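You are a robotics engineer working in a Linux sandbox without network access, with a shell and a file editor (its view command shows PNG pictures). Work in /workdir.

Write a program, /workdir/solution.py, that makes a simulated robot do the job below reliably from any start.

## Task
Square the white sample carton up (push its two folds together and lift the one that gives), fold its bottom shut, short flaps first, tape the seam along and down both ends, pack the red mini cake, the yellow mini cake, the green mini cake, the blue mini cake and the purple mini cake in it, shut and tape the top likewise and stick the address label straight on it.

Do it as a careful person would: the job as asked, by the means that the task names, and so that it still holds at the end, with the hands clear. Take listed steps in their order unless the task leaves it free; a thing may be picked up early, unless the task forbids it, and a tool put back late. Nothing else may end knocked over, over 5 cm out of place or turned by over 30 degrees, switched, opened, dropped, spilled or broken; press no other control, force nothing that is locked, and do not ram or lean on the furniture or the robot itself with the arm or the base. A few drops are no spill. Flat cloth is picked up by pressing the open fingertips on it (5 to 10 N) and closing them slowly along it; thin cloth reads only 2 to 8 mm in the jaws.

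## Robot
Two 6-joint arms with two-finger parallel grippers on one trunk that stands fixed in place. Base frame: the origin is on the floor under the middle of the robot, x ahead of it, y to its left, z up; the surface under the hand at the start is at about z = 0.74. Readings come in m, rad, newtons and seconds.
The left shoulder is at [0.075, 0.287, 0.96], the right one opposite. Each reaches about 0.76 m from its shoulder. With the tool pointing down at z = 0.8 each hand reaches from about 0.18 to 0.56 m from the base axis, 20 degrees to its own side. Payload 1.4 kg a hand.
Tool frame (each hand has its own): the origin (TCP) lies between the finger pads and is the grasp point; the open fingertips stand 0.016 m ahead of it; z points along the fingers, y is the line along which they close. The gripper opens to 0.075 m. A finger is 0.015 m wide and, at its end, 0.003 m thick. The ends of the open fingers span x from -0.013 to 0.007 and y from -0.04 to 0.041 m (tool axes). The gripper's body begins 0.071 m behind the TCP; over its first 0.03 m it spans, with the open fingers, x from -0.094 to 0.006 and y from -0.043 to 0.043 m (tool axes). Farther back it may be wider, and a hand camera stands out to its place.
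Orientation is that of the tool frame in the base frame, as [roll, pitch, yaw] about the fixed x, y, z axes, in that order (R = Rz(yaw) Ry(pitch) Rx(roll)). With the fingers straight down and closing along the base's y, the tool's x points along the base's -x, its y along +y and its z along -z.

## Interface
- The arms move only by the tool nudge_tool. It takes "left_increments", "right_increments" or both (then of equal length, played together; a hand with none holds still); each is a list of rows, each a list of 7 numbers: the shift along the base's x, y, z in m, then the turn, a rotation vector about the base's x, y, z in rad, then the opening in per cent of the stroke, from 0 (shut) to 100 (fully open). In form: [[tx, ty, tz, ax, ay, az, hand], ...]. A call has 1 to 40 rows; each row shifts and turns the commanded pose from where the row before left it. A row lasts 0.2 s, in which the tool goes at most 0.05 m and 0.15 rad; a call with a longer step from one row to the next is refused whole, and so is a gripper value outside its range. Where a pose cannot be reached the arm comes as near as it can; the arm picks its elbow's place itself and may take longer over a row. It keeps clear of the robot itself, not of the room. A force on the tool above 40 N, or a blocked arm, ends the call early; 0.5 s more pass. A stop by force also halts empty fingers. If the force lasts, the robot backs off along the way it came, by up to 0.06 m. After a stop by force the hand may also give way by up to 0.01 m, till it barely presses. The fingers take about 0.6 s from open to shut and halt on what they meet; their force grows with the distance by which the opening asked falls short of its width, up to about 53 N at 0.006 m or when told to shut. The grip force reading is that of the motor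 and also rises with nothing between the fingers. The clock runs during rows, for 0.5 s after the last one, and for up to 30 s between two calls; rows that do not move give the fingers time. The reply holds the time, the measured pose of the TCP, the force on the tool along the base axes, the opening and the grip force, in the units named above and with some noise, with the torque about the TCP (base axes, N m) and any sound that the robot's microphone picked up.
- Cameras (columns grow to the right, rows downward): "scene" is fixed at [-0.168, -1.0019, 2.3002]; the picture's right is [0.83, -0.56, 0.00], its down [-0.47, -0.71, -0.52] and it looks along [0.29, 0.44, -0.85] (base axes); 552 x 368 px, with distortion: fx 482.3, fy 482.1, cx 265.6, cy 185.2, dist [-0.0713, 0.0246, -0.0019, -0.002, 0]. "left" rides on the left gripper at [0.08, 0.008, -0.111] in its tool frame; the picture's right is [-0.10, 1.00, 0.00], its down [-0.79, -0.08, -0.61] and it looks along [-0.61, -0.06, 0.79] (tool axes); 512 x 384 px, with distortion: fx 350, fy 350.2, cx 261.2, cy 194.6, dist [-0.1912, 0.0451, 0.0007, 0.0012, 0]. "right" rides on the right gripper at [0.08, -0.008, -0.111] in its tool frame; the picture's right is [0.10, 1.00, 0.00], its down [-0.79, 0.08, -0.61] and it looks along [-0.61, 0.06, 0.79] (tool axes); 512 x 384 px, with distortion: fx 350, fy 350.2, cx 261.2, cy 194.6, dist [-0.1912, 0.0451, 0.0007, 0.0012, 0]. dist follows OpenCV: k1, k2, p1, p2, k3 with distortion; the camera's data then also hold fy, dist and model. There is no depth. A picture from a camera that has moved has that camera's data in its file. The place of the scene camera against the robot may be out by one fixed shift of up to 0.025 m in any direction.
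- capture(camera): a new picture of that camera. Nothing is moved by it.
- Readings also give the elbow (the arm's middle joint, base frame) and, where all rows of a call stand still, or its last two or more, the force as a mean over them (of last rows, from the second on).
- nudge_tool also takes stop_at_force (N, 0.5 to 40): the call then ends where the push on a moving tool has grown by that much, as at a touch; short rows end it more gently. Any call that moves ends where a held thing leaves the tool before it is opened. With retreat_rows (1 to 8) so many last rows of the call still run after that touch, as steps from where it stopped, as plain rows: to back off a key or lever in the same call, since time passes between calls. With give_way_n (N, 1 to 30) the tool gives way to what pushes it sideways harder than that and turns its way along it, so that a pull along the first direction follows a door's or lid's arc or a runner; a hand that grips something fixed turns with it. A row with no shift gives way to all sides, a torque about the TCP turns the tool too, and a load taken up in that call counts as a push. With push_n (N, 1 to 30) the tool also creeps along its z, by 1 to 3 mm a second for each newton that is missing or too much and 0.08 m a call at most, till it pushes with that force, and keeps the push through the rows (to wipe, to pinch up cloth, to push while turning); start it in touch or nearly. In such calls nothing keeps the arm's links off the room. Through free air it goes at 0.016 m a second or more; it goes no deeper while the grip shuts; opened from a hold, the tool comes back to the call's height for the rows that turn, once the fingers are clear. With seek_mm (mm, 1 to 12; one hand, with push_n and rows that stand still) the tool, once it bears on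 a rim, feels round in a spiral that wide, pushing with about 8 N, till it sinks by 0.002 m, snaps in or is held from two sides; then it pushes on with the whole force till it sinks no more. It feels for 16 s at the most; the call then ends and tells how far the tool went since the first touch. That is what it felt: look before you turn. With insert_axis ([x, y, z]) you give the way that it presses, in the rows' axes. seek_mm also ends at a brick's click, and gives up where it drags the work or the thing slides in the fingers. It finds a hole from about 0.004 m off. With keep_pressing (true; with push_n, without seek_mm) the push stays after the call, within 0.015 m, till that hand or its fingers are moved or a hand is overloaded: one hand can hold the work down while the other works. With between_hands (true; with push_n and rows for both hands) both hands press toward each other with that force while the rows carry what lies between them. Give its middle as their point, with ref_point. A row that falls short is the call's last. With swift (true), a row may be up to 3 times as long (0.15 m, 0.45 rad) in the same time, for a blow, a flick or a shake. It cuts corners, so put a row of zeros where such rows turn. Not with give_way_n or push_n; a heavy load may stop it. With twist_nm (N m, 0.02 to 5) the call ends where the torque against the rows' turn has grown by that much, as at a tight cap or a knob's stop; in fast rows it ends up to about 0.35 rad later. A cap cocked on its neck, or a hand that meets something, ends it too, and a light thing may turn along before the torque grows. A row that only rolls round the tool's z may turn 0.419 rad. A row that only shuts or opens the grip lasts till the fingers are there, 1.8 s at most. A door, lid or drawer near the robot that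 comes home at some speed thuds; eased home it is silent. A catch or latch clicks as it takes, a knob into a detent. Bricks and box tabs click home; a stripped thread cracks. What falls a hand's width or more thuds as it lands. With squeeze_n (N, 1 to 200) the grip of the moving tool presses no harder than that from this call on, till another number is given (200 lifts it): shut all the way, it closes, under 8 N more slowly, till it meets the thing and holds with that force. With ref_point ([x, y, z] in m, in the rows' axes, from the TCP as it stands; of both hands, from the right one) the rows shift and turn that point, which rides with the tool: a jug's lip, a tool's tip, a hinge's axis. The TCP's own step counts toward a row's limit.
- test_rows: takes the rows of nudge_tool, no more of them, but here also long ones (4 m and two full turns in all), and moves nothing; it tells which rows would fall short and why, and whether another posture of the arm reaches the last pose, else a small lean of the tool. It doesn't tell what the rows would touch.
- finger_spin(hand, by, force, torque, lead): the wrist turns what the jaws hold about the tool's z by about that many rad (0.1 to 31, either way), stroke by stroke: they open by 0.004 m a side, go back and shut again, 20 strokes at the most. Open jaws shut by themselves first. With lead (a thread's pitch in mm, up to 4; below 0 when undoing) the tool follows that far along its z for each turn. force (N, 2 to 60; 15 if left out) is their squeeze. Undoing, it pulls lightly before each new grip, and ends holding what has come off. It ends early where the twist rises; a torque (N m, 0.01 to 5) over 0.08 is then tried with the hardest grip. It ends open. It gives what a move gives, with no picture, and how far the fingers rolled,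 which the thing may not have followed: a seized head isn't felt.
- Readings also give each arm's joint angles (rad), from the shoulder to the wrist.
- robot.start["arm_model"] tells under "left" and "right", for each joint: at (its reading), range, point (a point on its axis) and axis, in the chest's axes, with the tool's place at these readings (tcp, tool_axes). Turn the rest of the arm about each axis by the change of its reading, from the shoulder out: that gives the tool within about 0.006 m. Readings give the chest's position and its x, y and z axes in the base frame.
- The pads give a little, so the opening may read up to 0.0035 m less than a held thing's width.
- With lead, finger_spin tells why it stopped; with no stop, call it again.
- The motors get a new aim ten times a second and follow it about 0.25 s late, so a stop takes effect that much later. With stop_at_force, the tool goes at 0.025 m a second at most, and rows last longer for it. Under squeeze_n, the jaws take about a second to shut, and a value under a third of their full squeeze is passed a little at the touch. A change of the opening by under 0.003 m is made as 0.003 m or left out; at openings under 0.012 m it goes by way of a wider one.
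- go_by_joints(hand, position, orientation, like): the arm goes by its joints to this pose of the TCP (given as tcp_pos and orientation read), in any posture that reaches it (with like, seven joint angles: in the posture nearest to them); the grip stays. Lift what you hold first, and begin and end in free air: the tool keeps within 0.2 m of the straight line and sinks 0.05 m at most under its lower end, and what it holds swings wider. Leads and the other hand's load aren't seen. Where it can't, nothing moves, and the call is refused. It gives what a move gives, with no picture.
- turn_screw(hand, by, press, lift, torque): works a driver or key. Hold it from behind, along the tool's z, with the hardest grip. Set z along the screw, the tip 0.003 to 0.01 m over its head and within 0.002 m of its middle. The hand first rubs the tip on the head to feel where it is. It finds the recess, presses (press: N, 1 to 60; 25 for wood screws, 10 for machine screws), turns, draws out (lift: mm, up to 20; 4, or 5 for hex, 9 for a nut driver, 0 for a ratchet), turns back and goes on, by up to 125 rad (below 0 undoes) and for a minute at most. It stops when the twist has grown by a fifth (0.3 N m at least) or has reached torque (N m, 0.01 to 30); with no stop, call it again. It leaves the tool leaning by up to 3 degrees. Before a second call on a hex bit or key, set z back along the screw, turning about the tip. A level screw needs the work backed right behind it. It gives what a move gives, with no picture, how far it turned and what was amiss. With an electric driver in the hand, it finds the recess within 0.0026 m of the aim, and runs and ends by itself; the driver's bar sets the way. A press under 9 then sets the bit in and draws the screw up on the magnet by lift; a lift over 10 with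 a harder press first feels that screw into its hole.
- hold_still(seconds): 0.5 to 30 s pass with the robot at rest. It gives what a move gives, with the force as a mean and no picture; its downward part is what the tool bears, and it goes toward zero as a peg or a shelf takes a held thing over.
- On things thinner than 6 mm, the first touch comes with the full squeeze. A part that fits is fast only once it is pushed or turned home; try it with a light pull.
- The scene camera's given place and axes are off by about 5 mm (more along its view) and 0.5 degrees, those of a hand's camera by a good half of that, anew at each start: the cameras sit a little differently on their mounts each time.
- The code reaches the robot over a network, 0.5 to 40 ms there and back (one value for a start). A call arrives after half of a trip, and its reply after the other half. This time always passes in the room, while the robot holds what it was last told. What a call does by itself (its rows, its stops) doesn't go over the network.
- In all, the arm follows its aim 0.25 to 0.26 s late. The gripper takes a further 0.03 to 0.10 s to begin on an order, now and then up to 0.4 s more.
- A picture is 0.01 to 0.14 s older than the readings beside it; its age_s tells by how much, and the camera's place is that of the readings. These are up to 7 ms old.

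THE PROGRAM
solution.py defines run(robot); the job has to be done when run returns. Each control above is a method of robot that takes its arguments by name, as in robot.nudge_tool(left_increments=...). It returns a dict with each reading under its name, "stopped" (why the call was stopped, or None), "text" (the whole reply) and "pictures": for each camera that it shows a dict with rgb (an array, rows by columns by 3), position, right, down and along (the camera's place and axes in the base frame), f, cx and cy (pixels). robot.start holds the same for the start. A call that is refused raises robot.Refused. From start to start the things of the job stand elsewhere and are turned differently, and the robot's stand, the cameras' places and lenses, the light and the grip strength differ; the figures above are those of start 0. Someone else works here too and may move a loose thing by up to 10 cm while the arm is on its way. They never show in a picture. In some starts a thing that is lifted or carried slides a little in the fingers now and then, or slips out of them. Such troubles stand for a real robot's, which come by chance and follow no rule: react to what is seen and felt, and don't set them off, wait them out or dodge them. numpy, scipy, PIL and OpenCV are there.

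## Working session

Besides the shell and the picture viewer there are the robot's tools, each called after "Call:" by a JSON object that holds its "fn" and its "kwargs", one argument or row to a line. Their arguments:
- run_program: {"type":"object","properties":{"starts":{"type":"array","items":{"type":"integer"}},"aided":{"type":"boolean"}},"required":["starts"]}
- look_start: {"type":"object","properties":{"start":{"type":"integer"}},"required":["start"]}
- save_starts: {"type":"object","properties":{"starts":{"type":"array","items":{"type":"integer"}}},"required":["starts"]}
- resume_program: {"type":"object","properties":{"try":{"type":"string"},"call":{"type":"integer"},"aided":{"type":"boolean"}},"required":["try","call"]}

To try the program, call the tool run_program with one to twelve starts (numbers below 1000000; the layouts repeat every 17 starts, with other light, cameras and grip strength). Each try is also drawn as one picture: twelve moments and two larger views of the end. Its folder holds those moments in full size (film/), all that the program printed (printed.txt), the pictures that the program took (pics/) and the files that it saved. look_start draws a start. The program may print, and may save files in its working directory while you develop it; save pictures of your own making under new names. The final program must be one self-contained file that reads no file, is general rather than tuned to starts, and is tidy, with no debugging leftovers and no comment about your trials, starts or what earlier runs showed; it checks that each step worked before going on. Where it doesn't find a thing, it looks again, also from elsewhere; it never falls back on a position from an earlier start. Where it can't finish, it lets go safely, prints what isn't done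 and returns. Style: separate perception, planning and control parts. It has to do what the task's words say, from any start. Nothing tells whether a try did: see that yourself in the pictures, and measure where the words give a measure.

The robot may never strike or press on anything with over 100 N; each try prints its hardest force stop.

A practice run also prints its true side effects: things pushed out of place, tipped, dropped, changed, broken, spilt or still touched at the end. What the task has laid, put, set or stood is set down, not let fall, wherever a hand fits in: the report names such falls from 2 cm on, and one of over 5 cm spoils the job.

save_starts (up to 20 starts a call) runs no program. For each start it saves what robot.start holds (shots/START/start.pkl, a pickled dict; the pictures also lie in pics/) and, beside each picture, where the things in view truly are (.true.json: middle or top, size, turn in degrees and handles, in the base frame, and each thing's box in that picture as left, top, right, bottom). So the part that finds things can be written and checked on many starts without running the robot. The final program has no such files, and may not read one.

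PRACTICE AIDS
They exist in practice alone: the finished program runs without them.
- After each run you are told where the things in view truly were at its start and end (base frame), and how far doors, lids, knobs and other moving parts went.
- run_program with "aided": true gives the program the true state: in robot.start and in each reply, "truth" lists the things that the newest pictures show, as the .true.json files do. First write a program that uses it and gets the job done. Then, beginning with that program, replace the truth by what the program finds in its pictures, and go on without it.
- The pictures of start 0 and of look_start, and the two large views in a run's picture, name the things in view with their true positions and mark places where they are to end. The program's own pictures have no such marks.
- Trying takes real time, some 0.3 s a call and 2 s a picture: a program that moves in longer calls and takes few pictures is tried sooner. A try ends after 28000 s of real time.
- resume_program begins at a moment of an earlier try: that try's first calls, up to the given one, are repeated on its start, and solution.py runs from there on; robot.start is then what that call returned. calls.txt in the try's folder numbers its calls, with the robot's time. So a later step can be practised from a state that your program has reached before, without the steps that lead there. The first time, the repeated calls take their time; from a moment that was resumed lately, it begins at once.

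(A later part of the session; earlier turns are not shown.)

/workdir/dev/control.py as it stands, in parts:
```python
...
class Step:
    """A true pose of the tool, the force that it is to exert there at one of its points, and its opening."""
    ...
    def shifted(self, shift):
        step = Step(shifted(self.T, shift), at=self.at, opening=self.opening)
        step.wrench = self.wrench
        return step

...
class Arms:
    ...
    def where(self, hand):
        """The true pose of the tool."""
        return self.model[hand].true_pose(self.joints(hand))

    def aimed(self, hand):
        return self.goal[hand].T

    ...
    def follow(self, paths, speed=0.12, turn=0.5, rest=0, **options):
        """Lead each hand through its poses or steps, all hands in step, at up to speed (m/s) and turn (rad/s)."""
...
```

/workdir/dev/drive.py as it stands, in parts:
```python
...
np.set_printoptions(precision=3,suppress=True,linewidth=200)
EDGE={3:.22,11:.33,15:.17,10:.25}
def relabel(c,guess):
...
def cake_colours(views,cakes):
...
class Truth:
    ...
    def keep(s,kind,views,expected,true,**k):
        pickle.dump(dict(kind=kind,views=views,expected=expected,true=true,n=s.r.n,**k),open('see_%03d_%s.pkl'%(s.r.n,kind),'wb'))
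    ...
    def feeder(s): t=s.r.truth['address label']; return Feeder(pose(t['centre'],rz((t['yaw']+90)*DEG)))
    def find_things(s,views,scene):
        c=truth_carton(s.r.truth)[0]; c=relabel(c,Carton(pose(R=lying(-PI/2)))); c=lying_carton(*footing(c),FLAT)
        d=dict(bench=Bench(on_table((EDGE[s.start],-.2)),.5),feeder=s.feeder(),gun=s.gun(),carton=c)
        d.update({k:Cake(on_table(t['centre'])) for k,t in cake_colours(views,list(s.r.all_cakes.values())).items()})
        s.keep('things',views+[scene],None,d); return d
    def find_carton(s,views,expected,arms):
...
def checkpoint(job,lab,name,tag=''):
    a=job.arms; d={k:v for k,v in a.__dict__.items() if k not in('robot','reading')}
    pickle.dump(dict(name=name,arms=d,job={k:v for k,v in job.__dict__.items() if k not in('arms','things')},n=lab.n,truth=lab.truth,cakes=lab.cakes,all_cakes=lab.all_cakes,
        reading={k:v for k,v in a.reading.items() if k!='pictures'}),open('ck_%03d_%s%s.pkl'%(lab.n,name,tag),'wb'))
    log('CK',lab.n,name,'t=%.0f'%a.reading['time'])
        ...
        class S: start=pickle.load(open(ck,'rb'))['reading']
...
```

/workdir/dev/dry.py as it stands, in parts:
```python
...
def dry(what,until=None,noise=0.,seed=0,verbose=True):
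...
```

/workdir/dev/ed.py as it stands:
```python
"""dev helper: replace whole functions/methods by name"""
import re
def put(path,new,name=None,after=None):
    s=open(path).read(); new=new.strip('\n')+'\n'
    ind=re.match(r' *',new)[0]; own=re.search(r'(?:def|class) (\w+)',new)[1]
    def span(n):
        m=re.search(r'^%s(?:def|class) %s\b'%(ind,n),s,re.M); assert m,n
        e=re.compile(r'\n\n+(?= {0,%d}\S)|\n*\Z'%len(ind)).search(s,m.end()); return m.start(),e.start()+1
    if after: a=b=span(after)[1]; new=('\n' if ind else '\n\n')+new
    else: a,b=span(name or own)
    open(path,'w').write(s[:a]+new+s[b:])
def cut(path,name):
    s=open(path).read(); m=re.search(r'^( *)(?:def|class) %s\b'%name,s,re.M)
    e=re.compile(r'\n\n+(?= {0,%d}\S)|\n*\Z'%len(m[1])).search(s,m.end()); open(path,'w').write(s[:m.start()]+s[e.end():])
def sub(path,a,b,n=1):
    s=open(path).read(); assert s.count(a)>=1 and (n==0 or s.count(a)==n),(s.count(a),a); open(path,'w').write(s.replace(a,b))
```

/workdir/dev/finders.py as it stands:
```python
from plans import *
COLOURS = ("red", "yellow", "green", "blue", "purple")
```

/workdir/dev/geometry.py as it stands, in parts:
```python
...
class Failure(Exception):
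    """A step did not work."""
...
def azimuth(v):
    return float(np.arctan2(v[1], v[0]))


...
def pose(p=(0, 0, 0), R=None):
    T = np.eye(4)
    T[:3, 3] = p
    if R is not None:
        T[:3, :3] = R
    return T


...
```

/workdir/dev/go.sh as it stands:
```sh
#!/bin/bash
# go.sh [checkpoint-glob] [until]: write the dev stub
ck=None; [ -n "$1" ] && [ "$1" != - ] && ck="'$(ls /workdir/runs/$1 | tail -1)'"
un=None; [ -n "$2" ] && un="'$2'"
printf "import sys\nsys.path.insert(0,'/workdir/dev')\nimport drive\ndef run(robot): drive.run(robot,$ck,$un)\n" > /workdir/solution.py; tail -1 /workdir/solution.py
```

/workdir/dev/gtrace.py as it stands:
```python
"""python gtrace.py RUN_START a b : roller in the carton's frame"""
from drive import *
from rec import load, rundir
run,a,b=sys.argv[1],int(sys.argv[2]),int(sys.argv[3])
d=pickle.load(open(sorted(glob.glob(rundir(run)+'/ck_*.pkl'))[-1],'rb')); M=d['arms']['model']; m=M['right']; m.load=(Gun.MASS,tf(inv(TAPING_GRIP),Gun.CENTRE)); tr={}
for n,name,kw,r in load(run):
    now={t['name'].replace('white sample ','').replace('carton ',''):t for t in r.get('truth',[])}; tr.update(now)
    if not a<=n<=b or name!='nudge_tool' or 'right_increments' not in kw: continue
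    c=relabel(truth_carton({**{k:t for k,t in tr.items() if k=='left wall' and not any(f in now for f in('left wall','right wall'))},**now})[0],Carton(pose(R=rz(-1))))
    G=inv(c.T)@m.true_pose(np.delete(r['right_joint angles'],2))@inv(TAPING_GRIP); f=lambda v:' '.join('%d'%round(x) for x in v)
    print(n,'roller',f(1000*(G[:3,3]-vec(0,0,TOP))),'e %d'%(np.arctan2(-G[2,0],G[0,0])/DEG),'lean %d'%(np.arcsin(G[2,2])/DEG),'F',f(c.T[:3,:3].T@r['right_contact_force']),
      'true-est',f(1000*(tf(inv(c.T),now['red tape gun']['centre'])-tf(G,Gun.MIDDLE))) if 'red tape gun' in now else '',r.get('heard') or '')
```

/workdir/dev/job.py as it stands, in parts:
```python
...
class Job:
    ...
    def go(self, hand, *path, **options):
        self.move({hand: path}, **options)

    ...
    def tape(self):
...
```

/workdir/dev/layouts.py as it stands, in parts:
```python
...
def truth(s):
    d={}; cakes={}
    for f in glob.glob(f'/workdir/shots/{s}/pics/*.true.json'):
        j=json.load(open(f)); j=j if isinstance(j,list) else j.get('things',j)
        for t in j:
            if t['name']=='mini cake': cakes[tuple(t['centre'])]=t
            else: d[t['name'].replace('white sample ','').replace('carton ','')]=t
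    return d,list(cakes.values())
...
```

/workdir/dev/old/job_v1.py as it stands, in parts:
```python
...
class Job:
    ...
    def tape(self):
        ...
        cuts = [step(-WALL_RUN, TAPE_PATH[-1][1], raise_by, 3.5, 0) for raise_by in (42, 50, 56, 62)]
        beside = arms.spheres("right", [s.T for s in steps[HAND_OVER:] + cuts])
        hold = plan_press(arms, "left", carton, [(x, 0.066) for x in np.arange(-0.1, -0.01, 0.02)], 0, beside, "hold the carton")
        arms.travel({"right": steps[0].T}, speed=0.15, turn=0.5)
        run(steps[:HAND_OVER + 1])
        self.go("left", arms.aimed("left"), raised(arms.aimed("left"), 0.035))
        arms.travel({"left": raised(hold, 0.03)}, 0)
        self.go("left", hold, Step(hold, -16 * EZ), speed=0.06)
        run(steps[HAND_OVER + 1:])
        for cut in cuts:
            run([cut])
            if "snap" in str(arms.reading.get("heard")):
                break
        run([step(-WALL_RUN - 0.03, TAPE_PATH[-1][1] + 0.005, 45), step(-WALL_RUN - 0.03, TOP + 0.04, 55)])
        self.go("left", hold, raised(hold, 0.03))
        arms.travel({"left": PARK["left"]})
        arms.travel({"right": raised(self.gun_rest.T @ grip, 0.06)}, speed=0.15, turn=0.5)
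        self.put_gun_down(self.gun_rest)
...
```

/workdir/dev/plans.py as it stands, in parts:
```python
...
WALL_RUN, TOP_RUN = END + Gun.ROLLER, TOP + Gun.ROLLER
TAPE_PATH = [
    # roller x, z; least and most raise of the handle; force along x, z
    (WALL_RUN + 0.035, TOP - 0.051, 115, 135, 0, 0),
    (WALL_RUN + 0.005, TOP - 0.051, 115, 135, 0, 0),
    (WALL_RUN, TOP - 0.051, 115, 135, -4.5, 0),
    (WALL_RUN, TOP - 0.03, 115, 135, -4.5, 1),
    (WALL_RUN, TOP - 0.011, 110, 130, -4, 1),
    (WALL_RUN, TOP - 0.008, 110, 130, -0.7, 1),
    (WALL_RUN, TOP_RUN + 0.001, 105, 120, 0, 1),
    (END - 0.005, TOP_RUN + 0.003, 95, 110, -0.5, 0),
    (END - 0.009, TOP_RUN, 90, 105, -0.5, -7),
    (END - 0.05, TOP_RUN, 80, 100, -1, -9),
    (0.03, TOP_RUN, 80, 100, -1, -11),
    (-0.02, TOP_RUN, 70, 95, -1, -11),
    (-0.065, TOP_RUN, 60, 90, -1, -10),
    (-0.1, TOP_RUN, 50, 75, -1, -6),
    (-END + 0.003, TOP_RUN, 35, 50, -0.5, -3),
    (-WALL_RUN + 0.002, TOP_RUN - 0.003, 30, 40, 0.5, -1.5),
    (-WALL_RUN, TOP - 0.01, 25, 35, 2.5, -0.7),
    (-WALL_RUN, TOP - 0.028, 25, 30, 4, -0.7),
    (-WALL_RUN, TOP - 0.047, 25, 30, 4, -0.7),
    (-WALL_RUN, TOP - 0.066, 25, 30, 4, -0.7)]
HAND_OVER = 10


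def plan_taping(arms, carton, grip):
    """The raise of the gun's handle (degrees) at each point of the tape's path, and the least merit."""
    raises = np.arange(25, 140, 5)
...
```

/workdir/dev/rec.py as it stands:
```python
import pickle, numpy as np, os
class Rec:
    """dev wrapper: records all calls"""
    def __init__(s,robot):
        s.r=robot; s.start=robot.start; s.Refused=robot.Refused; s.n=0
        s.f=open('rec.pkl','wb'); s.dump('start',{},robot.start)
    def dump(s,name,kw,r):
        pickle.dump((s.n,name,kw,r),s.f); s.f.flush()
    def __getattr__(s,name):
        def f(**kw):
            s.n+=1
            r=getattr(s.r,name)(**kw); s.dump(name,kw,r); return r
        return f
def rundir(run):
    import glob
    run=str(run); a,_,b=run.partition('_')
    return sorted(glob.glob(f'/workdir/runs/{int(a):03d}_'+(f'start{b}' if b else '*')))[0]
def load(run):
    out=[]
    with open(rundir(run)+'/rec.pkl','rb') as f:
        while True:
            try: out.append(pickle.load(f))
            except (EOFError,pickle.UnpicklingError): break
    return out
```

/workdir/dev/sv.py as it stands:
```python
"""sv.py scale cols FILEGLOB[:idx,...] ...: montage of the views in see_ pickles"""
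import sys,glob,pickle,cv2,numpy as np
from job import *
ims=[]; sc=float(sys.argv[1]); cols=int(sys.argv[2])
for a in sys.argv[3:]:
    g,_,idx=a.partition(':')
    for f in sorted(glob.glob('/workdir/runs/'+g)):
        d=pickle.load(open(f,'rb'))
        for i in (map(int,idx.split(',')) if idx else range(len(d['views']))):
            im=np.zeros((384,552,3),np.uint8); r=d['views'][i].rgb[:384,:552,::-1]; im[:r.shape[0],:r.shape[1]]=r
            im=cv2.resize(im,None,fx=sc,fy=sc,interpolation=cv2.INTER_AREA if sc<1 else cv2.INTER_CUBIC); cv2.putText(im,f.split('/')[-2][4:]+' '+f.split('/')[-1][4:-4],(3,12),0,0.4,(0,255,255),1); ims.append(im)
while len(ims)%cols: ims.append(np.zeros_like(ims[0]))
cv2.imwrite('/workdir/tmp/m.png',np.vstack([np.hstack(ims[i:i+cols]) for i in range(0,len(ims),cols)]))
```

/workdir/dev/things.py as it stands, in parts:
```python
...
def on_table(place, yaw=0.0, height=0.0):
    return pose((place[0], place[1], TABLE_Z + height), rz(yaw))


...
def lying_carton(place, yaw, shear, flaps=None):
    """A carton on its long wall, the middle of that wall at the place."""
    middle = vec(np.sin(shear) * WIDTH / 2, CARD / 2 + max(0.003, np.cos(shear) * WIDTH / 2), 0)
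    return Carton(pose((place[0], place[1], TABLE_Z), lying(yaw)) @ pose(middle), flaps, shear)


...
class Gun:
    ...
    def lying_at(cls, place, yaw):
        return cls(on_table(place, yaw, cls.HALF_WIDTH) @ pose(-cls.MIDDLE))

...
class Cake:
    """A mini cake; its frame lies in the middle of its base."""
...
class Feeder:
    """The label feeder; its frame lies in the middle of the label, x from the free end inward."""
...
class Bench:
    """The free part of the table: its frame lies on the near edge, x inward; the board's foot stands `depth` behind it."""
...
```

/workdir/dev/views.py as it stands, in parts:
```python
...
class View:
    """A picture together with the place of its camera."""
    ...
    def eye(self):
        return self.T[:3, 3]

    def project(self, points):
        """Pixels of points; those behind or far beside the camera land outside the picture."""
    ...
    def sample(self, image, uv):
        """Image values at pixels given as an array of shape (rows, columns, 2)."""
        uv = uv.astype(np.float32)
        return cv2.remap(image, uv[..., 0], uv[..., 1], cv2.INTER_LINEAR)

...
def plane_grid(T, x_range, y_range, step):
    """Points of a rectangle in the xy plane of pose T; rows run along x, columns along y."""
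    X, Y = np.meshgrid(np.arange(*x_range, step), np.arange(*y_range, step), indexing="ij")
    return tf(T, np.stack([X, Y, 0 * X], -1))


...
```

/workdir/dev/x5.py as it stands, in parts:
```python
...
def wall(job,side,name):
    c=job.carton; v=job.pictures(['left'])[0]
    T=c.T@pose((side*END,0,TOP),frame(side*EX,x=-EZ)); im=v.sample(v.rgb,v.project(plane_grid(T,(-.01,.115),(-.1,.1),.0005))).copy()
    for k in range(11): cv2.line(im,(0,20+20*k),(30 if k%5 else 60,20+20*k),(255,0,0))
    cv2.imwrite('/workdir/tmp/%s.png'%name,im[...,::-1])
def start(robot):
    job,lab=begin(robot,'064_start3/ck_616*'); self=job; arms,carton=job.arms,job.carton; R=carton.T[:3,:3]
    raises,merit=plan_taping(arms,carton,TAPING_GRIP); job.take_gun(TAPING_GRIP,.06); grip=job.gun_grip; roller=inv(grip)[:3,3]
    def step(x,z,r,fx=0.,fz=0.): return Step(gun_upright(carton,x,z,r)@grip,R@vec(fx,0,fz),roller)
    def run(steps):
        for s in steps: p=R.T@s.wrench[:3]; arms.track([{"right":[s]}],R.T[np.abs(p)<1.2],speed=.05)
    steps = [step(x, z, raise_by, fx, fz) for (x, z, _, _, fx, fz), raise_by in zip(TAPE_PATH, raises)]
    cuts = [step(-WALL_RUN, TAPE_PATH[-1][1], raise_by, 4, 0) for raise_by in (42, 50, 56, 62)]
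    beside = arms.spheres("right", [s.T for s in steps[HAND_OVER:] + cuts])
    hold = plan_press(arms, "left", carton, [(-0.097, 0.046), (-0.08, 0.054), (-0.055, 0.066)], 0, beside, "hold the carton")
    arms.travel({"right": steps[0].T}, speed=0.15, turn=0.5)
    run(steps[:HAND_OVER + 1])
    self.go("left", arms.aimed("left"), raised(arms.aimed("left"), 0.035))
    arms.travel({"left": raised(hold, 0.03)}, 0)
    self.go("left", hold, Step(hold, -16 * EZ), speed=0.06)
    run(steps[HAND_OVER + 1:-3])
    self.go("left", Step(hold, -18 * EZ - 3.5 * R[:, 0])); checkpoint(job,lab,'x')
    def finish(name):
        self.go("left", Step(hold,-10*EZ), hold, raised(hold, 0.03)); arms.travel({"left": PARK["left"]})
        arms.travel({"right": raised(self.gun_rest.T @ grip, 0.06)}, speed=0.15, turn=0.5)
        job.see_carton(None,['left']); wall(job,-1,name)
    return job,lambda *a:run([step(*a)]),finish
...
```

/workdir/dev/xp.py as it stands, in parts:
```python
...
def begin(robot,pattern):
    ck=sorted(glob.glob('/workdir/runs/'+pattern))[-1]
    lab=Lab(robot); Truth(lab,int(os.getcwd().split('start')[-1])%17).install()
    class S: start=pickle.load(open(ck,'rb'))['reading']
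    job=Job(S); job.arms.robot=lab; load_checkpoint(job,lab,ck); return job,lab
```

View /workdir/tmp/m.png

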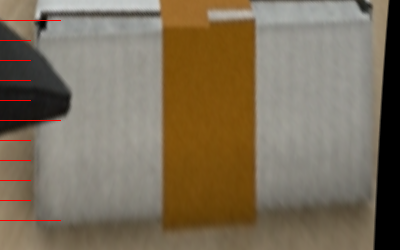

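```bash
cd /workdir/dev && cat > /tmp/e.py <<'E'
from ed import *
s=open('plans.py').read(); a=s.index('TAPE_PATH = ['); b=s.index('HAND_OVER =')
open('plans.py','w').write(s[:a]+'''TAPE_PATH = [
    # roller x, z; least and most raise of the handle; force along x, z
    (WALL_RUN + 0.035, TOP - 0.047, 115, 135, 0, 0),
    (WALL_RUN + 0.012, TOP - 0.047, 115, 135, 0, 0),
    (WALL_RUN + 0.004, TOP - 0.047, 115, 135, 0, 0),
    (WALL_RUN, TOP - 0.047, 115, 135, -6, 0),
    (WALL_RUN, TOP - 0.03, 115, 135, -6, 1),
    (WALL_RUN, TOP - 0.014, 110, 130, -6, 1),
    (WALL_RUN, TOP - 0.012, 110, 130, -0.7, 1),
    (WALL_RUN, TOP_RUN + 0.001, 105, 120, 0, 1),
    (END - 0.001, TOP_RUN + 0.003, 95, 110, -0.5, 0),
    (END - 0.007, TOP_RUN, 90, 105, -0.5, -8),
    (END - 0.05, TOP_RUN, 80, 100, -1, -10),
    (0.03, TOP_RUN, 80, 100, -1, -11),
    (-0.02, TOP_RUN, 70, 95, -1, -11),
    (-0.065, TOP_RUN, 60, 90, -1, -11),
    (-0.095, TOP_RUN, 50, 75, -1, -9),
    (-END + 0.01, TOP_RUN, 45, 60, -0.5, -8),
    (-END + 0.006, TOP_RUN, 35, 50, -0.5, -1),
    (-WALL_RUN - 0.006, TOP_RUN, 30, 40, -1, 0),
    (-WALL_RUN - 0.006, TOP - 0.004, 25, 35, -0.5, -0.5),
    (-WALL_RUN - 0.003, TOP - 0.013, 25, 35, 0, -0.7),
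    (-WALL_RUN, TOP - 0.014, 25, 35, 6, -0.7),
    (-WALL_RUN, TOP - 0.03, 25, 30, 6, -0.7),
    (-WALL_RUN, TOP - 0.04, 25, 30, 6, -0.7),
    (-WALL_RUN, TOP - 0.047, 25, 30, 6, -0.7)]
HAND_OVER = 11'''+s[s.index('\n',b):])
put('control.py','''
    def track(self, legs, free=np.eye(3), gain=0.6, meanwhile=None, **options):
        """Follow legs of steps, one leg a call, and make up along the free directions for where the tools fall short.
        Another hand may take plain steps meanwhile."""
        for leg in legs:
            for hand in leg:
                self.bias[hand] = self.bias[hand] @ np.transpose(free) @ free
            paths = {hand: [step.shifted(self.bias[hand]) for step in steps] for hand, steps in leg.items()}
            stop = self.follow({**paths, **(meanwhile or {})}, **options)
            if stop:
                raise Failure("an arm was stopped: %s" % stop)
            for hand, steps in leg.items():
                short = tf(steps[-1].T, steps[-1].at) - tf(self.where(hand), steps[-1].at)
                self.bias[hand] = np.clip(self.bias[hand] + gain * (short @ np.transpose(free)) @ free, -0.03, 0.03)
''')
sub('job.py','''        def run(steps):
            for s in steps:
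                pressing = R.T @ s.wrench[:3]
                arms.track([{"right": [s]}], R.T[np.abs(pressing) < 1.2], speed=0.05)
''','''        def run(steps):
            for s in steps:
                pressing = R.T @ s.wrench[:3]
                brace = Step(arms.aimed("left"), -17 * EZ - 0.6 * pressing[0] * R[:, 0])
                arms.track([{"right": [s]}], R.T[np.abs(pressing) < 1.2], meanwhile={"left": [brace]}, speed=0.05)
''')
sub('job.py','''        run(steps[HAND_OVER + 1:-3])
        self.go("left", Step(hold, -17 * EZ - 2 * R[:, 0]))
        run(steps[-3:])
''','''        run(steps[HAND_OVER + 1:])
''')
E
./py /tmp/e.py; cat > x6.py <<'E'
from x5 import *
def run(robot):
    job,lab=begin(robot,'064_start3/ck_616*'); checkpoint(job,lab,'x'); job.tape(); wall(job,-1,'m')
E
printf "import sys\nsys.path.insert(0,'/workdir/dev')\nfrom x6 import run\n" > ../solution.py; LOW=.3 python dry.py /workdir/runs/064_start3/ck_616_t_long.pkl t_tape
```

```text
t_tape      91s cpu 1.0 tape the seam 0.24; look 0.25; take the tape gun 0.12; hold the carton 0.28; look 0.23
total 91 s
```

Call:
{"fn": "resume_program", "kwargs": {
  "try": "064_start3",
  "call": 616,
  "aided": true
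}}

```text
start 3: the program ran to its end; ended at 1088 s after 56 calls; force stops 0; side effects: none; picture: runs/066_start3/film.png
truly, at the start (base frame, m): white sample carton middle [0.372, -0.214, 0.742], turned -88.0 degrees; mini cake middle [0.294, 0.19, 0.76], turned 18.0 degrees; white sample carton inside top [0.327, -0.216, 0.828], turned -88.0 degrees; mini cake middle [0.327, 0.031, 0.76], turned -106.0 degrees; mini cake middle [0.42, -0.016, 0.76], turned -171.0 degrees; mini cake middle [0.541, -0.087, 0.76], turned 9.0 degrees; mini cake middle [0.376, 0.221, 0.76], turned -108.0 degrees; address label middle [0.537, 0.071, 0.815], turned -88.0 degrees; white sample carton left bottom flap middle [0.28, -0.183, 0.749], turned to 0.0 degrees (shut 90.0, open 0.0); white sample carton left wall middle [0.37, -0.179, 0.749], turned to 2.0 degrees (shut 90.0, open 0.0); white sample carton front bottom flap middle [0.278, -0.218, 0.742], turned to 0.0 degrees (shut 90.0, open 0.0); white sample carton left top flap middle [0.46, -0.175, 0.749], turned to 0.0 degrees (shut 90.0, open 0.0); white sample carton front top flap middle [0.465, -0.21, 0.742], turned to 0.0 degrees (shut 90.0, open 0.0); white sample carton back bottom flap middle [0.285, -0.388, 0.752], turned to 0.0 degrees (shut 90.0, open 0.0); white sample carton back wall middle [0.379, -0.384, 0.752], turned to 178.0 degrees (shut 90.0, open 0.0); white sample carton right bottom flap middle [0.29, -0.423, 0.745], turned to -0.0 degrees (shut 90.0, open 0.0)
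truly, at the end (base frame, m): white sample carton middle [0.511, -0.179, 0.792], turned -56.0 degrees; address label middle [0.537, 0.071, 0.815], turned -88.0 degrees; white sample carton left top flap middle [0.398, -0.165, 0.839], turned to 90.0 degrees (shut 90.0, open 0.0); white sample carton back top flap middle [0.407, -0.258, 0.843], turned to 90.2 degrees (shut 90.0, open 0.0); white sample carton left wall middle [0.372, -0.13, 0.792], turned to 87.9 degrees (shut 90.0, open 0.0); white sample carton front top flap middle [0.475, -0.203, 0.843], turned to 90.3 degrees (shut 90.0, open 0.0); white sample carton back wall middle [0.371, -0.282, 0.792], turned to 92.1 degrees (shut 90.0, open 0.0); white sample carton right top flap middle [0.484, -0.296, 0.839], turned to 90.0 degrees (shut 90.0, open 0.0); label feeder middle [0.563, 0.072, 0.777], turned -88.0 degrees; white sample carton right wall middle [0.51, -0.331, 0.792], turned to 87.9 degrees (shut 90.0, open 0.0)
truly, parts that move: white sample carton left bottom flap turns from 90 (shut) to 0 (open) degrees: 0 at the start, 0 to 0 on the way, 0 at the end; white sample carton left wall turns from 90 (shut) to 0 (open) degrees: 2 at the start, 2 to 87.9 on the way, 87.9 at the end; white sample carton front bottom flap turns from 90 (shut) to 0 (open) degrees: 0 at the start, 0 to 0 on the way, 0 at the end; white sample carton left top flap turns from 90 (shut) to 0 (open) degrees: 0 at the start, 0 to 90 on the way, 90 at the end; white sample carton front top flap turns from 90 (shut) to 0 (open) degrees: 0 at the start, 0 to 90.3 on the way, 90.3 at the end; white sample carton back bottom flap turns from 90 (shut) to 0 (open) degrees: 0 at the start, 0 to 90 on the way, 90 at the end;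 white sample carton back wall turns from 90 (shut) to 0 (open) degrees: 178 at the start, 92.1 to 178 on the way, 92.1 at the end; white sample carton right bottom flap turns from 90 (shut) to 0 (open) degrees: -0 at the start, -0 to -0 on the way, -0 at the end
```

```bash
cd /workdir/dev; grep HEARD ../runs/066_start3/log.txt | tail -3; ./py gtrace.py 66_3 627 660
```

```text
HEARD 651 rip
HEARD 654 rip
HEARD 656 snap
627 roller 174 0 -42 e 119 lean 0 F 8 3 -3 true-est -1 -2 1 
628 roller 174 0 -42 e 119 lean 0 F 2 0 -2 true-est -1 -2 1 
629 roller 147 0 -54 e 120 lean 0 F 7 2 -5 true-est -1 -2 0 
630 roller 138 -2 -51 e 120 lean 0 F 8 3 -6 true-est -1 -1 1 
631 roller 132 -1 -47 e 121 lean 0 F 3 0 -5 true-est 2 -3 1 rip
632 roller 132 0 -30 e 121 lean 0 F 5 1 -9 true-est 2 -3 0 rip
633 roller 131 3 -8 e 116 lean 0 F 13 3 -5 true-est 3 -3 1 
634 roller 134 1 -10 e 110 lean 0 F 7 3 -5 true-est 0 -2 1 
635 roller 138 1 15 e 105 lean 0 F 1 0 -5 true-est 1 -2 1 
636 roller 114 -3 11 e 102 lean 0 F 7 4 -3 true-est 1 -1 1 
637 roller 111 -4 9 e 97 lean 1 F 4 1 5 true-est 1 -1 3 rip
638 roller 77 1 9 e 91 lean 0 F -1 -1 4 true-est 1 1 4 rip
639 roller 33 -1 8 e 86 lean 1 F 2 1 6 true-est 3 1 5 rip
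643 roller -19 -2 6 e 81 lean 1 F 2 1 6 true-est 3 2 7 rip, rip
644 roller -64 -1 6 e 75 lean 1 F 3 0 5 true-est 2 2 6 rip
645 roller -100 2 7 e 66 lean 0 F 0 1 5 true-est 2 3 4 rip
646 roller -111 1 8 e 56 lean 0 F 2 0 4 true-est 2 2 4 rip
647 roller -123 6 11 e 46 lean 0 F -1 0 -2 true-est 1 3 3 
648 roller -143 2 8 e 41 lean 0 F 3 -3 -4 true-est 1 2 2 
649 roller -143 3 -3 e 37 lean 0 F 1 -1 -1 true-est 1 3 2 
650 roller -137 1 -14 e 31 lean 0 F 1 -1 -2 true-est 1 2 2 
651 roller -133 -4 -12 e 30 lean 0 F -3 0 -4 true-est -2 2 2 rip
652 roller -133 -3 -28 e 29 lean 0 F -4 0 -1 true-est -1 2 2 
653 roller -133 -2 -39 e 29 lean 0 F -5 0 0 true-est -2 2 2 
654 roller -133 -1 -46 e 29 lean 0 F -4 0 -1 true-est -2 2 2 rip
655 roller -132 2 -47 e 41 lean 0 F -6 2 -7 true-est -3 3 1 
656 roller -133 3 -46 e 48 lean 0 F -8 4 -7 true-est -2 3 2 snap
657 roller -160 -3 -49 e 42 lean 0 F 2 -3 -3 true-est 0 3 1 
660 roller 328 98 128 e 168 lean 56 F 0 0 -5 true-est 2 1 4 
```

View /workdir/tmp/m.png

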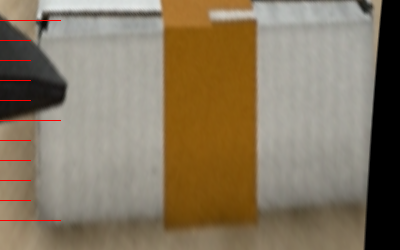

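```bash
cd /workdir/dev
cat views.py; ls ../runs/*/see_* | sed 's/.*see_[0-9]*_//' | sort | uniq -c; ls ../runs/*/survey.pkl
```

```text
from geometry import *


# =====================================================================================
# Perception: pictures and self-calibration
# =====================================================================================
class View:
    """A picture together with the place of its camera."""

    def __init__(self, picture, hand=None, joints=None, model=None):
        self.rgb = picture["rgb"]
        self.K = np.array([[picture["f"], 0, picture["cx"]], [0, picture.get("fy", picture["f"]), picture["cy"]], [0, 0, 1]])
        self.dist = np.array(picture.get("dist", np.zeros(5)), float)
        self.hand, self.joints = hand, joints
        self.T = pose(picture["position"], frame(picture["along"], x=picture["right"]))
        if hand:
            self.in_tool = inv(forward(hand, joints)) @ self.T
            self.sag = model.sag(joints)
            self.T = self.pose_under(model)

    def pose_under(self, model):
        return model.true_pose(self.joints, self.sag) @ self.in_tool @ model.mount

    @property
    def eye(self):
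        return self.T[:3, 3]

    def project(self, points):
        """Pixels of points; those behind or far beside the camera land outside the picture."""
        c = tf(inv(self.T), points)
        depth = np.maximum(c[..., 2], 1e-6)
        x, y = c[..., 0] / depth, c[..., 1] / depth
        r2 = x * x + y * y
        k1, k2, p1, p2, _ = self.dist
        k = 1 + k1 * r2 + k2 * r2 * r2
        uv = np.stack([self.K[0, 0] * (x * k + 2 * p1 * x * y + p2 * (r2 + 2 * x * x)) + self.K[0, 2],
                       self.K[1, 1] * (y * k + p1 * (r2 + 2 * y * y) + 2 * p2 * x * y) + self.K[1, 2]], -1)
        return np.where((r2 > 2)[..., None], -1000.0, uv)

    def shows(self, uv, border=3):
        height, width = self.rgb.shape[:2]
        return (uv[..., 0] > border) & (uv[..., 0] < width - 1 - border) & (uv[..., 1] > border) & (uv[..., 1] < height - 1 - border)

    def directions(self, uv):
        """Undistorted image-plane coordinates of pixels."""
        return cv2.undistortPointsIter(np.asarray(uv, float).reshape(-1, 1, 2), self.K, self.dist, None, None,
                                       (3, 20, 1e-6)).reshape(-1, 2)

    def rays(self, uv):
        xy = self.directions(uv)
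        return np.c_[xy, np.ones(len(xy))] @ self.T[:3, :3].T

    def at_height(self, uv, z):
        rays = self.rays(uv)
        return self.eye + rays * ((z - self.eye[2]) / rays[:, 2])[:, None]

    def sample(self, image, uv):
        """Image values at pixels given as an array of shape (rows, columns, 2)."""
        uv = uv.astype(np.float32)
        return cv2.remap(image, uv[..., 0], uv[..., 1], cv2.INTER_LINEAR)

    def not_dark(self):
        """Pixels well clear of the black gripper and of the picture's border."""
        value = cv2.blur(self.rgb.max(2), (3, 3))
        mask = np.pad((value > 0.45 * np.percentile(value, 80))[1:-1, 1:-1], 1)
        return cv2.erode(mask.astype(np.uint8), np.ones((9, 9), np.uint8))


def plane_grid(T, x_range, y_range, step):
    """Points of a rectangle in the xy plane of pose T; rows run along x, columns along y."""
    X, Y = np.meshgrid(np.arange(*x_range, step), np.arange(*y_range, step), indexing="ij")
    return tf(T, np.stack([X, Y, 0 * X], -1))


def table_features(view):
    """Specks and grain of the table top, found in the picture as it would look from straight above."""
    grid = plane_grid(pose((0, 0, TABLE_Z + 0.005)), (0.15, 0.9), (-0.85, 0.45), 0.001)
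    uv = view.project(grid)
    near = np.linalg.norm(grid - view.eye, axis=-1) < min(0.68, 2.1 * (view.eye[2] - TABLE_Z))
    weight = ((view.sample(view.not_dark().astype(np.float32), uv) > 0.99) & near).astype(np.float32)
    grey = view.sample(np.log(cv2.cvtColor(view.rgb, cv2.COLOR_RGB2GRAY).astype(np.float32) + 10), uv)

    def smooth(sigma):
        return cv2.GaussianBlur(grey * weight, (0, 0), sigma) / (cv2.GaussianBlur(weight, (0, 0), sigma) + 1e-6)

    texture = (128 + 110 * np.tanh((smooth(1) - smooth(8)) * weight / 0.08)).astype(np.uint8)
    sift = cv2.SIFT_create(contrastThreshold=0.02, edgeThreshold=8)
    found = sift.detect(texture, cv2.erode(weight.astype(np.uint8), np.ones((9, 9), np.uint8)))
    spots = sorted({(round(k.pt[0], 2), round(k.pt[1], 2)) for k in found if k.size < 12})
    if len(spots) < 20:
        return None
    keys, descriptors = sift.compute(texture, [cv2.KeyPoint(x, y, 7, 0) for x, y in spots])
    points = grid[0, 0] + 0.001 * np.array([(k.pt[1], k.pt[0], 0) for k in keys])
    pixels = view.project(points)
    colour = view.sample(cv2.blur(view.rgb, (7, 7)).astype(np.float32), pixels[:, None])[:, 0] + 1
    return dict(points=points.astype(np.float32), xy=view.directions(pixels), descriptors=descriptors,
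                warmth=np.log(colour[:, 0] / colour[:, 2]))


def match_features(a, b):
    """Index pairs of the features that two views share."""
    cost = (a["descriptors"] ** 2).sum(1)[:, None] + (b["descriptors"] ** 2).sum(1) - 2 * a["descriptors"] @ b["descriptors"].T
    for k in (0, 1):
        cost[np.abs(a["points"][:, k, None] - b["points"][:, k]) > 0.08] = 1e9
    i, j = np.arange(len(cost)), cost.argmin(1)
    best, mutual = cost[i, j], cost.argmin(0)[j] == i
    cost[i, j] = 1e9
    keep = mutual & (best < 0.64 * cost.min(1)) & (best < 1e8)
    i, j = i[keep], j[keep]
    if len(i) >= 10:
        _, inliers = cv2.findHomography(a["points"][i, :2] * 1000, b["points"][j, :2] * 1000, cv2.RANSAC, 4.0)
        if inliers is not None and inliers.sum() >= 10:
            return i[inliers.ravel() > 0], j[inliers.ravel() > 0]
    return i[:0], j[:0]


def feature_tracks(views):
    """Observations (view, point, direction) of points seen more than once, their rough places, and which are wood."""
    features = {k: f for k, f in enumerate(map(table_features, views)) if f}
    offsets = dict(zip(features, np.cumsum([0] + [len(f["xy"]) for f in features.values()])))
    links = [np.stack([offsets[a] + i, offsets[b] + j]) for a in features for b in features if a < b
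             for i, j in [match_features(features[a], features[b])]]
    links = np.concatenate(links, 1)
    seen_in = np.concatenate([np.full(len(f["xy"]), k) for k, f in features.items()])
    xy, places, warmth = (np.concatenate([f[name] for f in features.values()]) for name in ("xy", "points", "warmth"))
    _, label = connected_components(coo_matrix((np.ones(links.shape[1]), links), shape=(len(xy),) * 2), directed=False)
    count, view_count = np.bincount(label), np.bincount(np.unique(label * 100 + seen_in) // 100)
    keep = (count[label] >= 2) & (view_count[label] == count[label])
    seen_in, xy, places, warmth = seen_in[keep], xy[keep], places[keep], warmth[keep]
    point = np.unique(label[keep], return_inverse=True)[1]
    wood = np.zeros(len(point))
    for hand in SIDE:
        own = np.array([v.hand == hand for v in views])[seen_in]
        if own.sum() < 200:
            raise Failure("the %s camera shows too little of the table" % hand)
        low, high = np.percentile(warmth[own], (3, 90))
        wood[own] = np.abs(warmth[own] - np.median(warmth[own & (warmth > (low + high) / 2)])) < 0.12
    count = np.bincount(point)
    places = np.stack([np.bincount(point, places[:, k]) / count for k in range(3)], 1)
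    return seen_in, point, xy, places, np.bincount(point, wood) / count > 0.7


def skew(v):
    zero = 0 * v[:, 0]
    return np.array([[zero, -v[:, 2], v[:, 1]], [v[:, 2], zero, -v[:, 0]], [-v[:, 1], v[:, 0], zero]]).transpose(2, 0, 1)


def summed(index, values, size):
    total = np.zeros(size + values.shape[1:])
    np.add.at(total, index, values)
    return total


def calibrate(views, tracks=None):
    """Bundle adjustment of both arms' errors from views of the table. Returns the models and the misfit (px)."""
    seen_in, point, xy, places, wood = tracks or feature_tracks(views)
    n, m = len(views), len(places)
    spread = np.tile(ArmModel.SPREAD, 2)
    slack = np.tile(np.r_[[0.0003] * 3, [0.0012] * 3], n)

    def models_of(errors):
        return {hand: ArmModel(hand, errors[18 * k:18 * k + 18]) for k, hand in enumerate(SIDE)}

    def cameras(errors):
        models = models_of(errors)
        return [v.pose_under(models[v.hand]) for v in views]

    def tool_offsets(errors):
        models = models_of(errors)
        return np.concatenate([models[v.hand].true_pose(v.joints, v.sag)[:3, 3] - forward(v.hand, v.joints)[:3, 3]
                               for v in views]) / 0.012

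    errors, play = np.zeros(36), np.zeros(6 * n)
    for step in range(18):
        ideal, offsets = cameras(errors), tool_offsets(errors)
        if step % 6 == 0:
            nearby = [errors + e for e in np.eye(36) * 1e-5]
            by_error = np.array([np.concatenate([difference(A, B) for A, B in zip(ideal, cameras(e))]) for e in nearby]).T / 1e-5
            by_all = np.c_[by_error, np.eye(6 * n)]
            by_offset = np.c_[np.array([tool_offsets(e) - offsets for e in nearby]).T / 1e-5, np.zeros((3 * n, 6 * n))]
        T = np.array([moved(A, d) for A, d in zip(ideal, play.reshape(n, 6))])[seen_in]
        ray = places[point] - T[:, :3, 3]
        local = np.einsum("nji,nj->ni", T[:, :3, :3], ray)
        residual = (local[:, :2] / local[:, 2:] - xy) * 350
        by_point = np.zeros((len(ray), 2, 3))
        by_point[:, 0, 0] = by_point[:, 1, 1] = 350 / local[:, 2]
        by_point[:, :, 2] = -350 * local[:, :2] / local[:, 2:] ** 2
        by_point = by_point @ T[:, :3, :3].transpose(0, 2, 1)
        J = np.concatenate([-by_point, by_point @ skew(ray), by_point, residual[:, :, None]], 2)
        misfit = np.linalg.norm(residual, axis=1)
        N = J.transpose(0, 2, 1) @ J / (0.8 ** 2 * (1 + (misfit / max(0.6, 20 * 0.6 ** step)) ** 2))[:, None, None]
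        per_view, per_point = summed(seen_in, N[:, :6], (n,)), summed(point, N[:, 6:9], (m,))
        height = places[:, 2] - TABLE_Z
        flatness = np.where(wood, 1 / (0.001 ** 2 * (1 + (height / max(0.0015, 0.03 * 0.65 ** step)) ** 2)), 1 / 0.03 ** 2)
        per_point[:, 2, 8] += flatness
        per_point[:, 2, 9] += flatness * height
        V = np.linalg.inv(per_point[:, :, 6:9] + 100 * np.eye(3))
        W = summed((seen_in, point), N[:, :6, 6:9], (n, m)).transpose(0, 2, 1, 3).reshape(6 * n, m, 3)
        Y = np.einsum("anj,njk->ank", W, V).reshape(6 * n, -1)
        A = -Y @ W.reshape(6 * n, -1).T
        for k in range(n):
            A[6 * k:6 * k + 6, 6 * k:6 * k + 6] += per_view[k, :, :6]
        gradient = per_view[:, :, 9].ravel() - Y @ per_point[:, :, 9].ravel()
        prior = 1 / np.r_[spread, slack] ** 2
        change = -np.linalg.solve(by_all.T @ A @ by_all + by_offset.T @ by_offset + np.diag(prior),
                                  by_all.T @ gradient + by_offset.T @ offsets + prior * np.r_[errors, play])
        errors, play = errors + change[:36], play + change[36:]
        places = places - np.einsum("njk,nk->nj", V, per_point[:, :, 9] + np.einsum("anj,a->nj", W, by_all @ change))
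    models = models_of(errors)
    for view, d in zip(views, play.reshape(n, 6)):
        view.T = moved(view.pose_under(models[view.hand]), d)
    return models, float(np.median(misfit))
     13 cake.pkl
     51 carton.pkl
      1 feeder.pkl
     11 gun.pkl
      4 things.pkl
../runs/006_start10/survey.pkl
../runs/006_start11/survey.pkl
../runs/006_start15/survey.pkl
../runs/006_start3/survey.pkl
```

```bash
cd /workdir/dev && ls ../runs/*/see_*things*; python sv.py .55 6 '045_start15/see_*things*'
```

```text
../runs/044_start15/see_052_things.pkl
../runs/044_start3/see_052_things.pkl
../runs/045_start15/see_052_things.pkl
../runs/045_start3/see_052_things.pkl
```

View /workdir/tmp/m.png

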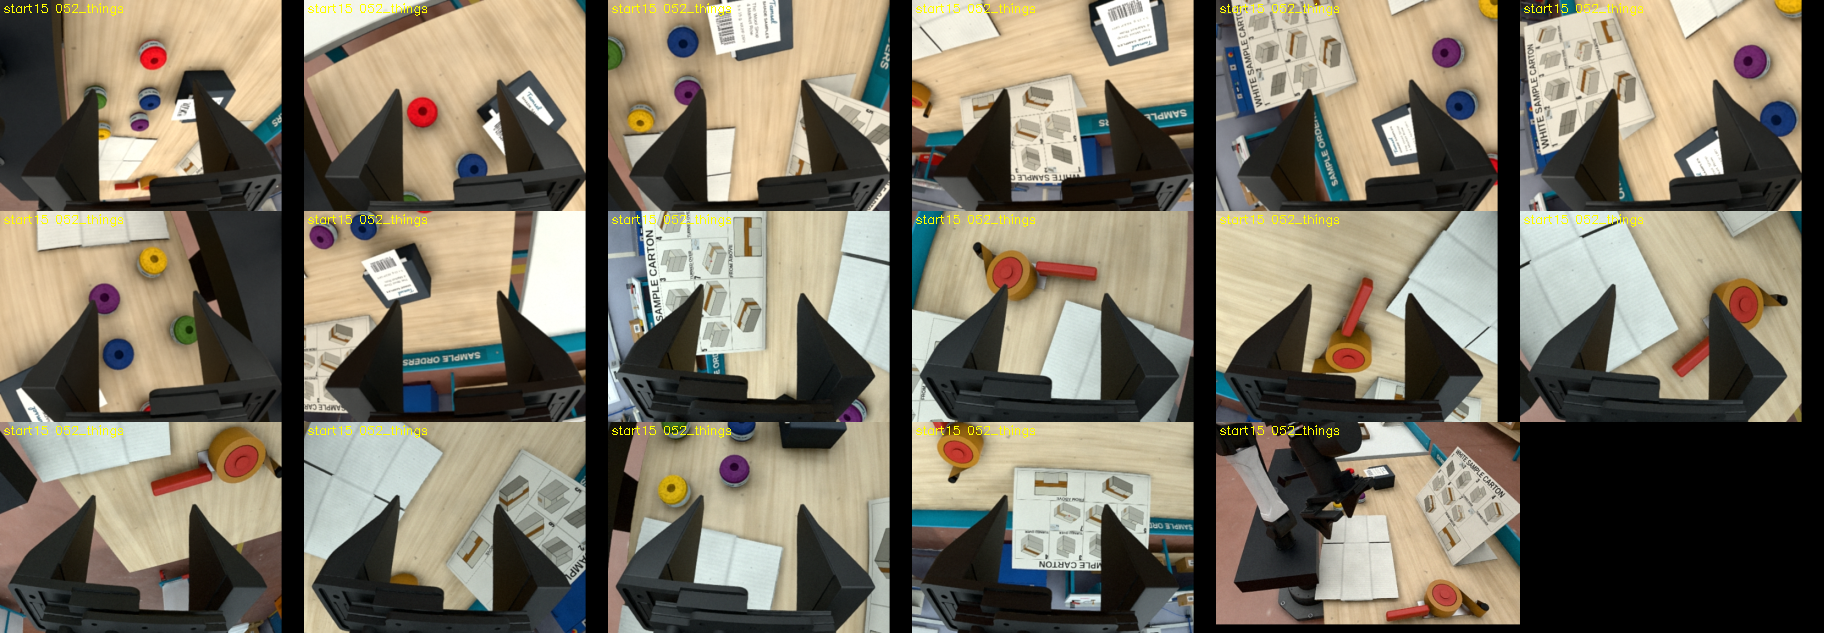

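```bash
cd /workdir/dev && cat > /tmp/e.py <<'E'
from ed import *
sub('drive.py','EDGE={3:.22,11:.33,15:.17,10:.25}','EDGE=dict(enumerate((.16,.35,.23,.22,.31,.29,.18,.32,.21,.27,.25,.33,.28,.30,.35,.17,.30)))')
E
./py /tmp/e.py; cat > rough.py <<'E'
from dry import *
from layouts import truth
def rough(s):
    st=pickle.load(open(f'/workdir/shots/{s}/start.pkl','rb')); v=View(st['pictures']['scene']); d,ck=truth(s)
    c=d.get('carton') or {1:dict(centre=(.53,-.165),yaw=-87),7:dict(centre=(.484,-.19),yaw=-89)}[s]; t=d['address label']
    g=plane_grid(pose((0,0,.79)),(.1,.8),(-.9,-.45),.002); h=cv2.cvtColor(v.sample(v.rgb,v.project(g)),cv2.COLOR_RGB2HSV); m=((h[...,0]<7)|(h[...,0]>175))&(h[...,1]>150)&(h[...,2]>90)
    P=g[m][:,:2]; u=np.linalg.svd(P-P.mean(0),full_matrices=False)[2][0]; u*=np.sign(u[0]); dist=cv2.distanceTransform(cv2.morphologyEx(m.astype(np.uint8),cv2.MORPH_CLOSE,np.ones((5,5))),2,5); hub=g.reshape(-1,3)[dist.argmax()]
    yaw=np.clip(azimuth(u)-12*DEG,-15*DEG,42*DEG); gun=Gun(on_table(hub,yaw,.029)@pose((.1045,-.059,0)))
    if s==8: gun=Gun.lying_at((.37,-.69),-8*DEG)
    L=dict(bench=Bench(on_table((EDGE[s],-.2)),.5),feeder=Feeder(pose(t['centre'],rz((t['yaw']+90)*DEG))),gun=gun,carton=lying_carton(c['centre'],c['yaw']*DEG,FLAT))
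    L.update({k:Cake(on_table(t['centre'])) for k,t in cake_colours([v],ck).items()}); return L
if __name__=='__main__':
    for s in map(int,sys.argv[1:]):
        L=rough(s); g=L['gun']; job,out,t=dry(L,None,float(os.environ.get('NOISE',0)),s,False); print(s,'gun',tf(g.T,g.MIDDLE)[:2].round(2),round(azimuth(g.T[:3,0])/DEG),'%.0fs'%t,' | '.join(out),flush=True)
E
export OMP_NUM_THREADS=1 LOW=.02; (python rough.py 0 1 2 4 5 6 7 8 > /tmp/o1 2>&1 &  python rough.py 9 10 11 12 13 14 15 16 > /tmp/o2 2>&1; wait); cat /tmp/o1 /tmp/o2 | cut -c1-600
```

```text
0 gun [ 0.4  -0.64] 3 860s b_spread: spread the long flaps -0.04 | b_far: fold a flap 0.02 | t_spread: spread the long flaps -0.00
1 gun [ 0.61 -0.54] -5 81s stage FAILED [0.026012532462825755, -0.009967092186213944, 0.04404631135972559, -0.04694618042614458, -0.12446351157266301, 0.015267350411689114, 0] []
2 gun [ 0.57 -0.61] 35 74s stage FAILED a pose is beyond the reach of the right arm ['move the tape gun -0.52', 'take the tape gun -0.52']
4 gun [ 0.48 -0.63] 11 906s b_spread: spread the long flaps -0.04 | b_far: fold a flap 0.02 | t_spread: spread the long flaps -0.00
5 gun [ 0.61 -0.68] -15 139s stage FAILED [0.023327014522543377, -0.01382838080713844, 0.049464777215336375, -0.07090014816126793, -0.11811907646561409, 0.01556996187865144, 0] []
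6 gun [ 0.35 -0.55] 7 870s b_spread: spread the long flaps -0.04 | b_far: fold a flap 0.02 | t_spread: spread the long flaps -0.00
7 gun [ 0.61 -0.58] 13 153s b_spread: spread the long flaps -0.04 | b_short FAILED a pose is beyond the reach of the right arm []
8 gun [ 0.37 -0.69] -8 125s room: drag the carton 0.00 | stand FAILED a pose is beyond the reach of the right arm []
9 gun [ 0.49 -0.66] 6 89s stand FAILED a pose is beyond the reach of the right arm []
10 gun [ 0.49 -0.68] 39 90s stand FAILED a pose is beyond the reach of the right arm []
11 gun [ 0.51 -0.66] -1 922s b_spread: spread the long flaps -0.04 | b_far: fold a flap 0.02 | t_spread: spread the long flaps -0.00
12 gun [ 0.46 -0.75] 3 143s stand FAILED a pose is beyond the reach of the right arm []
13 gun [ 0.58 -0.57] 5 868s b_spread: spread the long flaps -0.04 | b_far: fold a flap 0.02 | t_spread: spread the long flaps -0.00
14 gun [ 0.62 -0.46] 0 11s room FAILED [0.027457885763191636, -0.006836163677002516, 0.04241326581649063, -0.031180136451029242, -0.12911619955156506, 0.013800522748141093, 0] []
15 gun [ 0.52 -0.54] 2 84s stand FAILED a pose is beyond the reach of the right arm []
16 gun [ 0.54 -0.68] 0 128s stand FAILED a pose is beyond the reach of the right arm []
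```

```bash
cd /workdir/dev && cat > /tmp/e.py <<'E'
from ed import *
sub('drive.py','''    def find_things(s,views,scene):
''','''    def find_things(s,views,scene):
        s.keep('things',views+[scene],None,None)
''')
sub('drive.py',"s.keep('things',views+[scene],None,d); return d","s.keep('things',views+[scene],None,d,raw=dict(s.r.truth)); return d")
E
./py /tmp/e.py
./go.sh - survey
```

```text
def run(robot): drive.run(robot,None,'survey')
```

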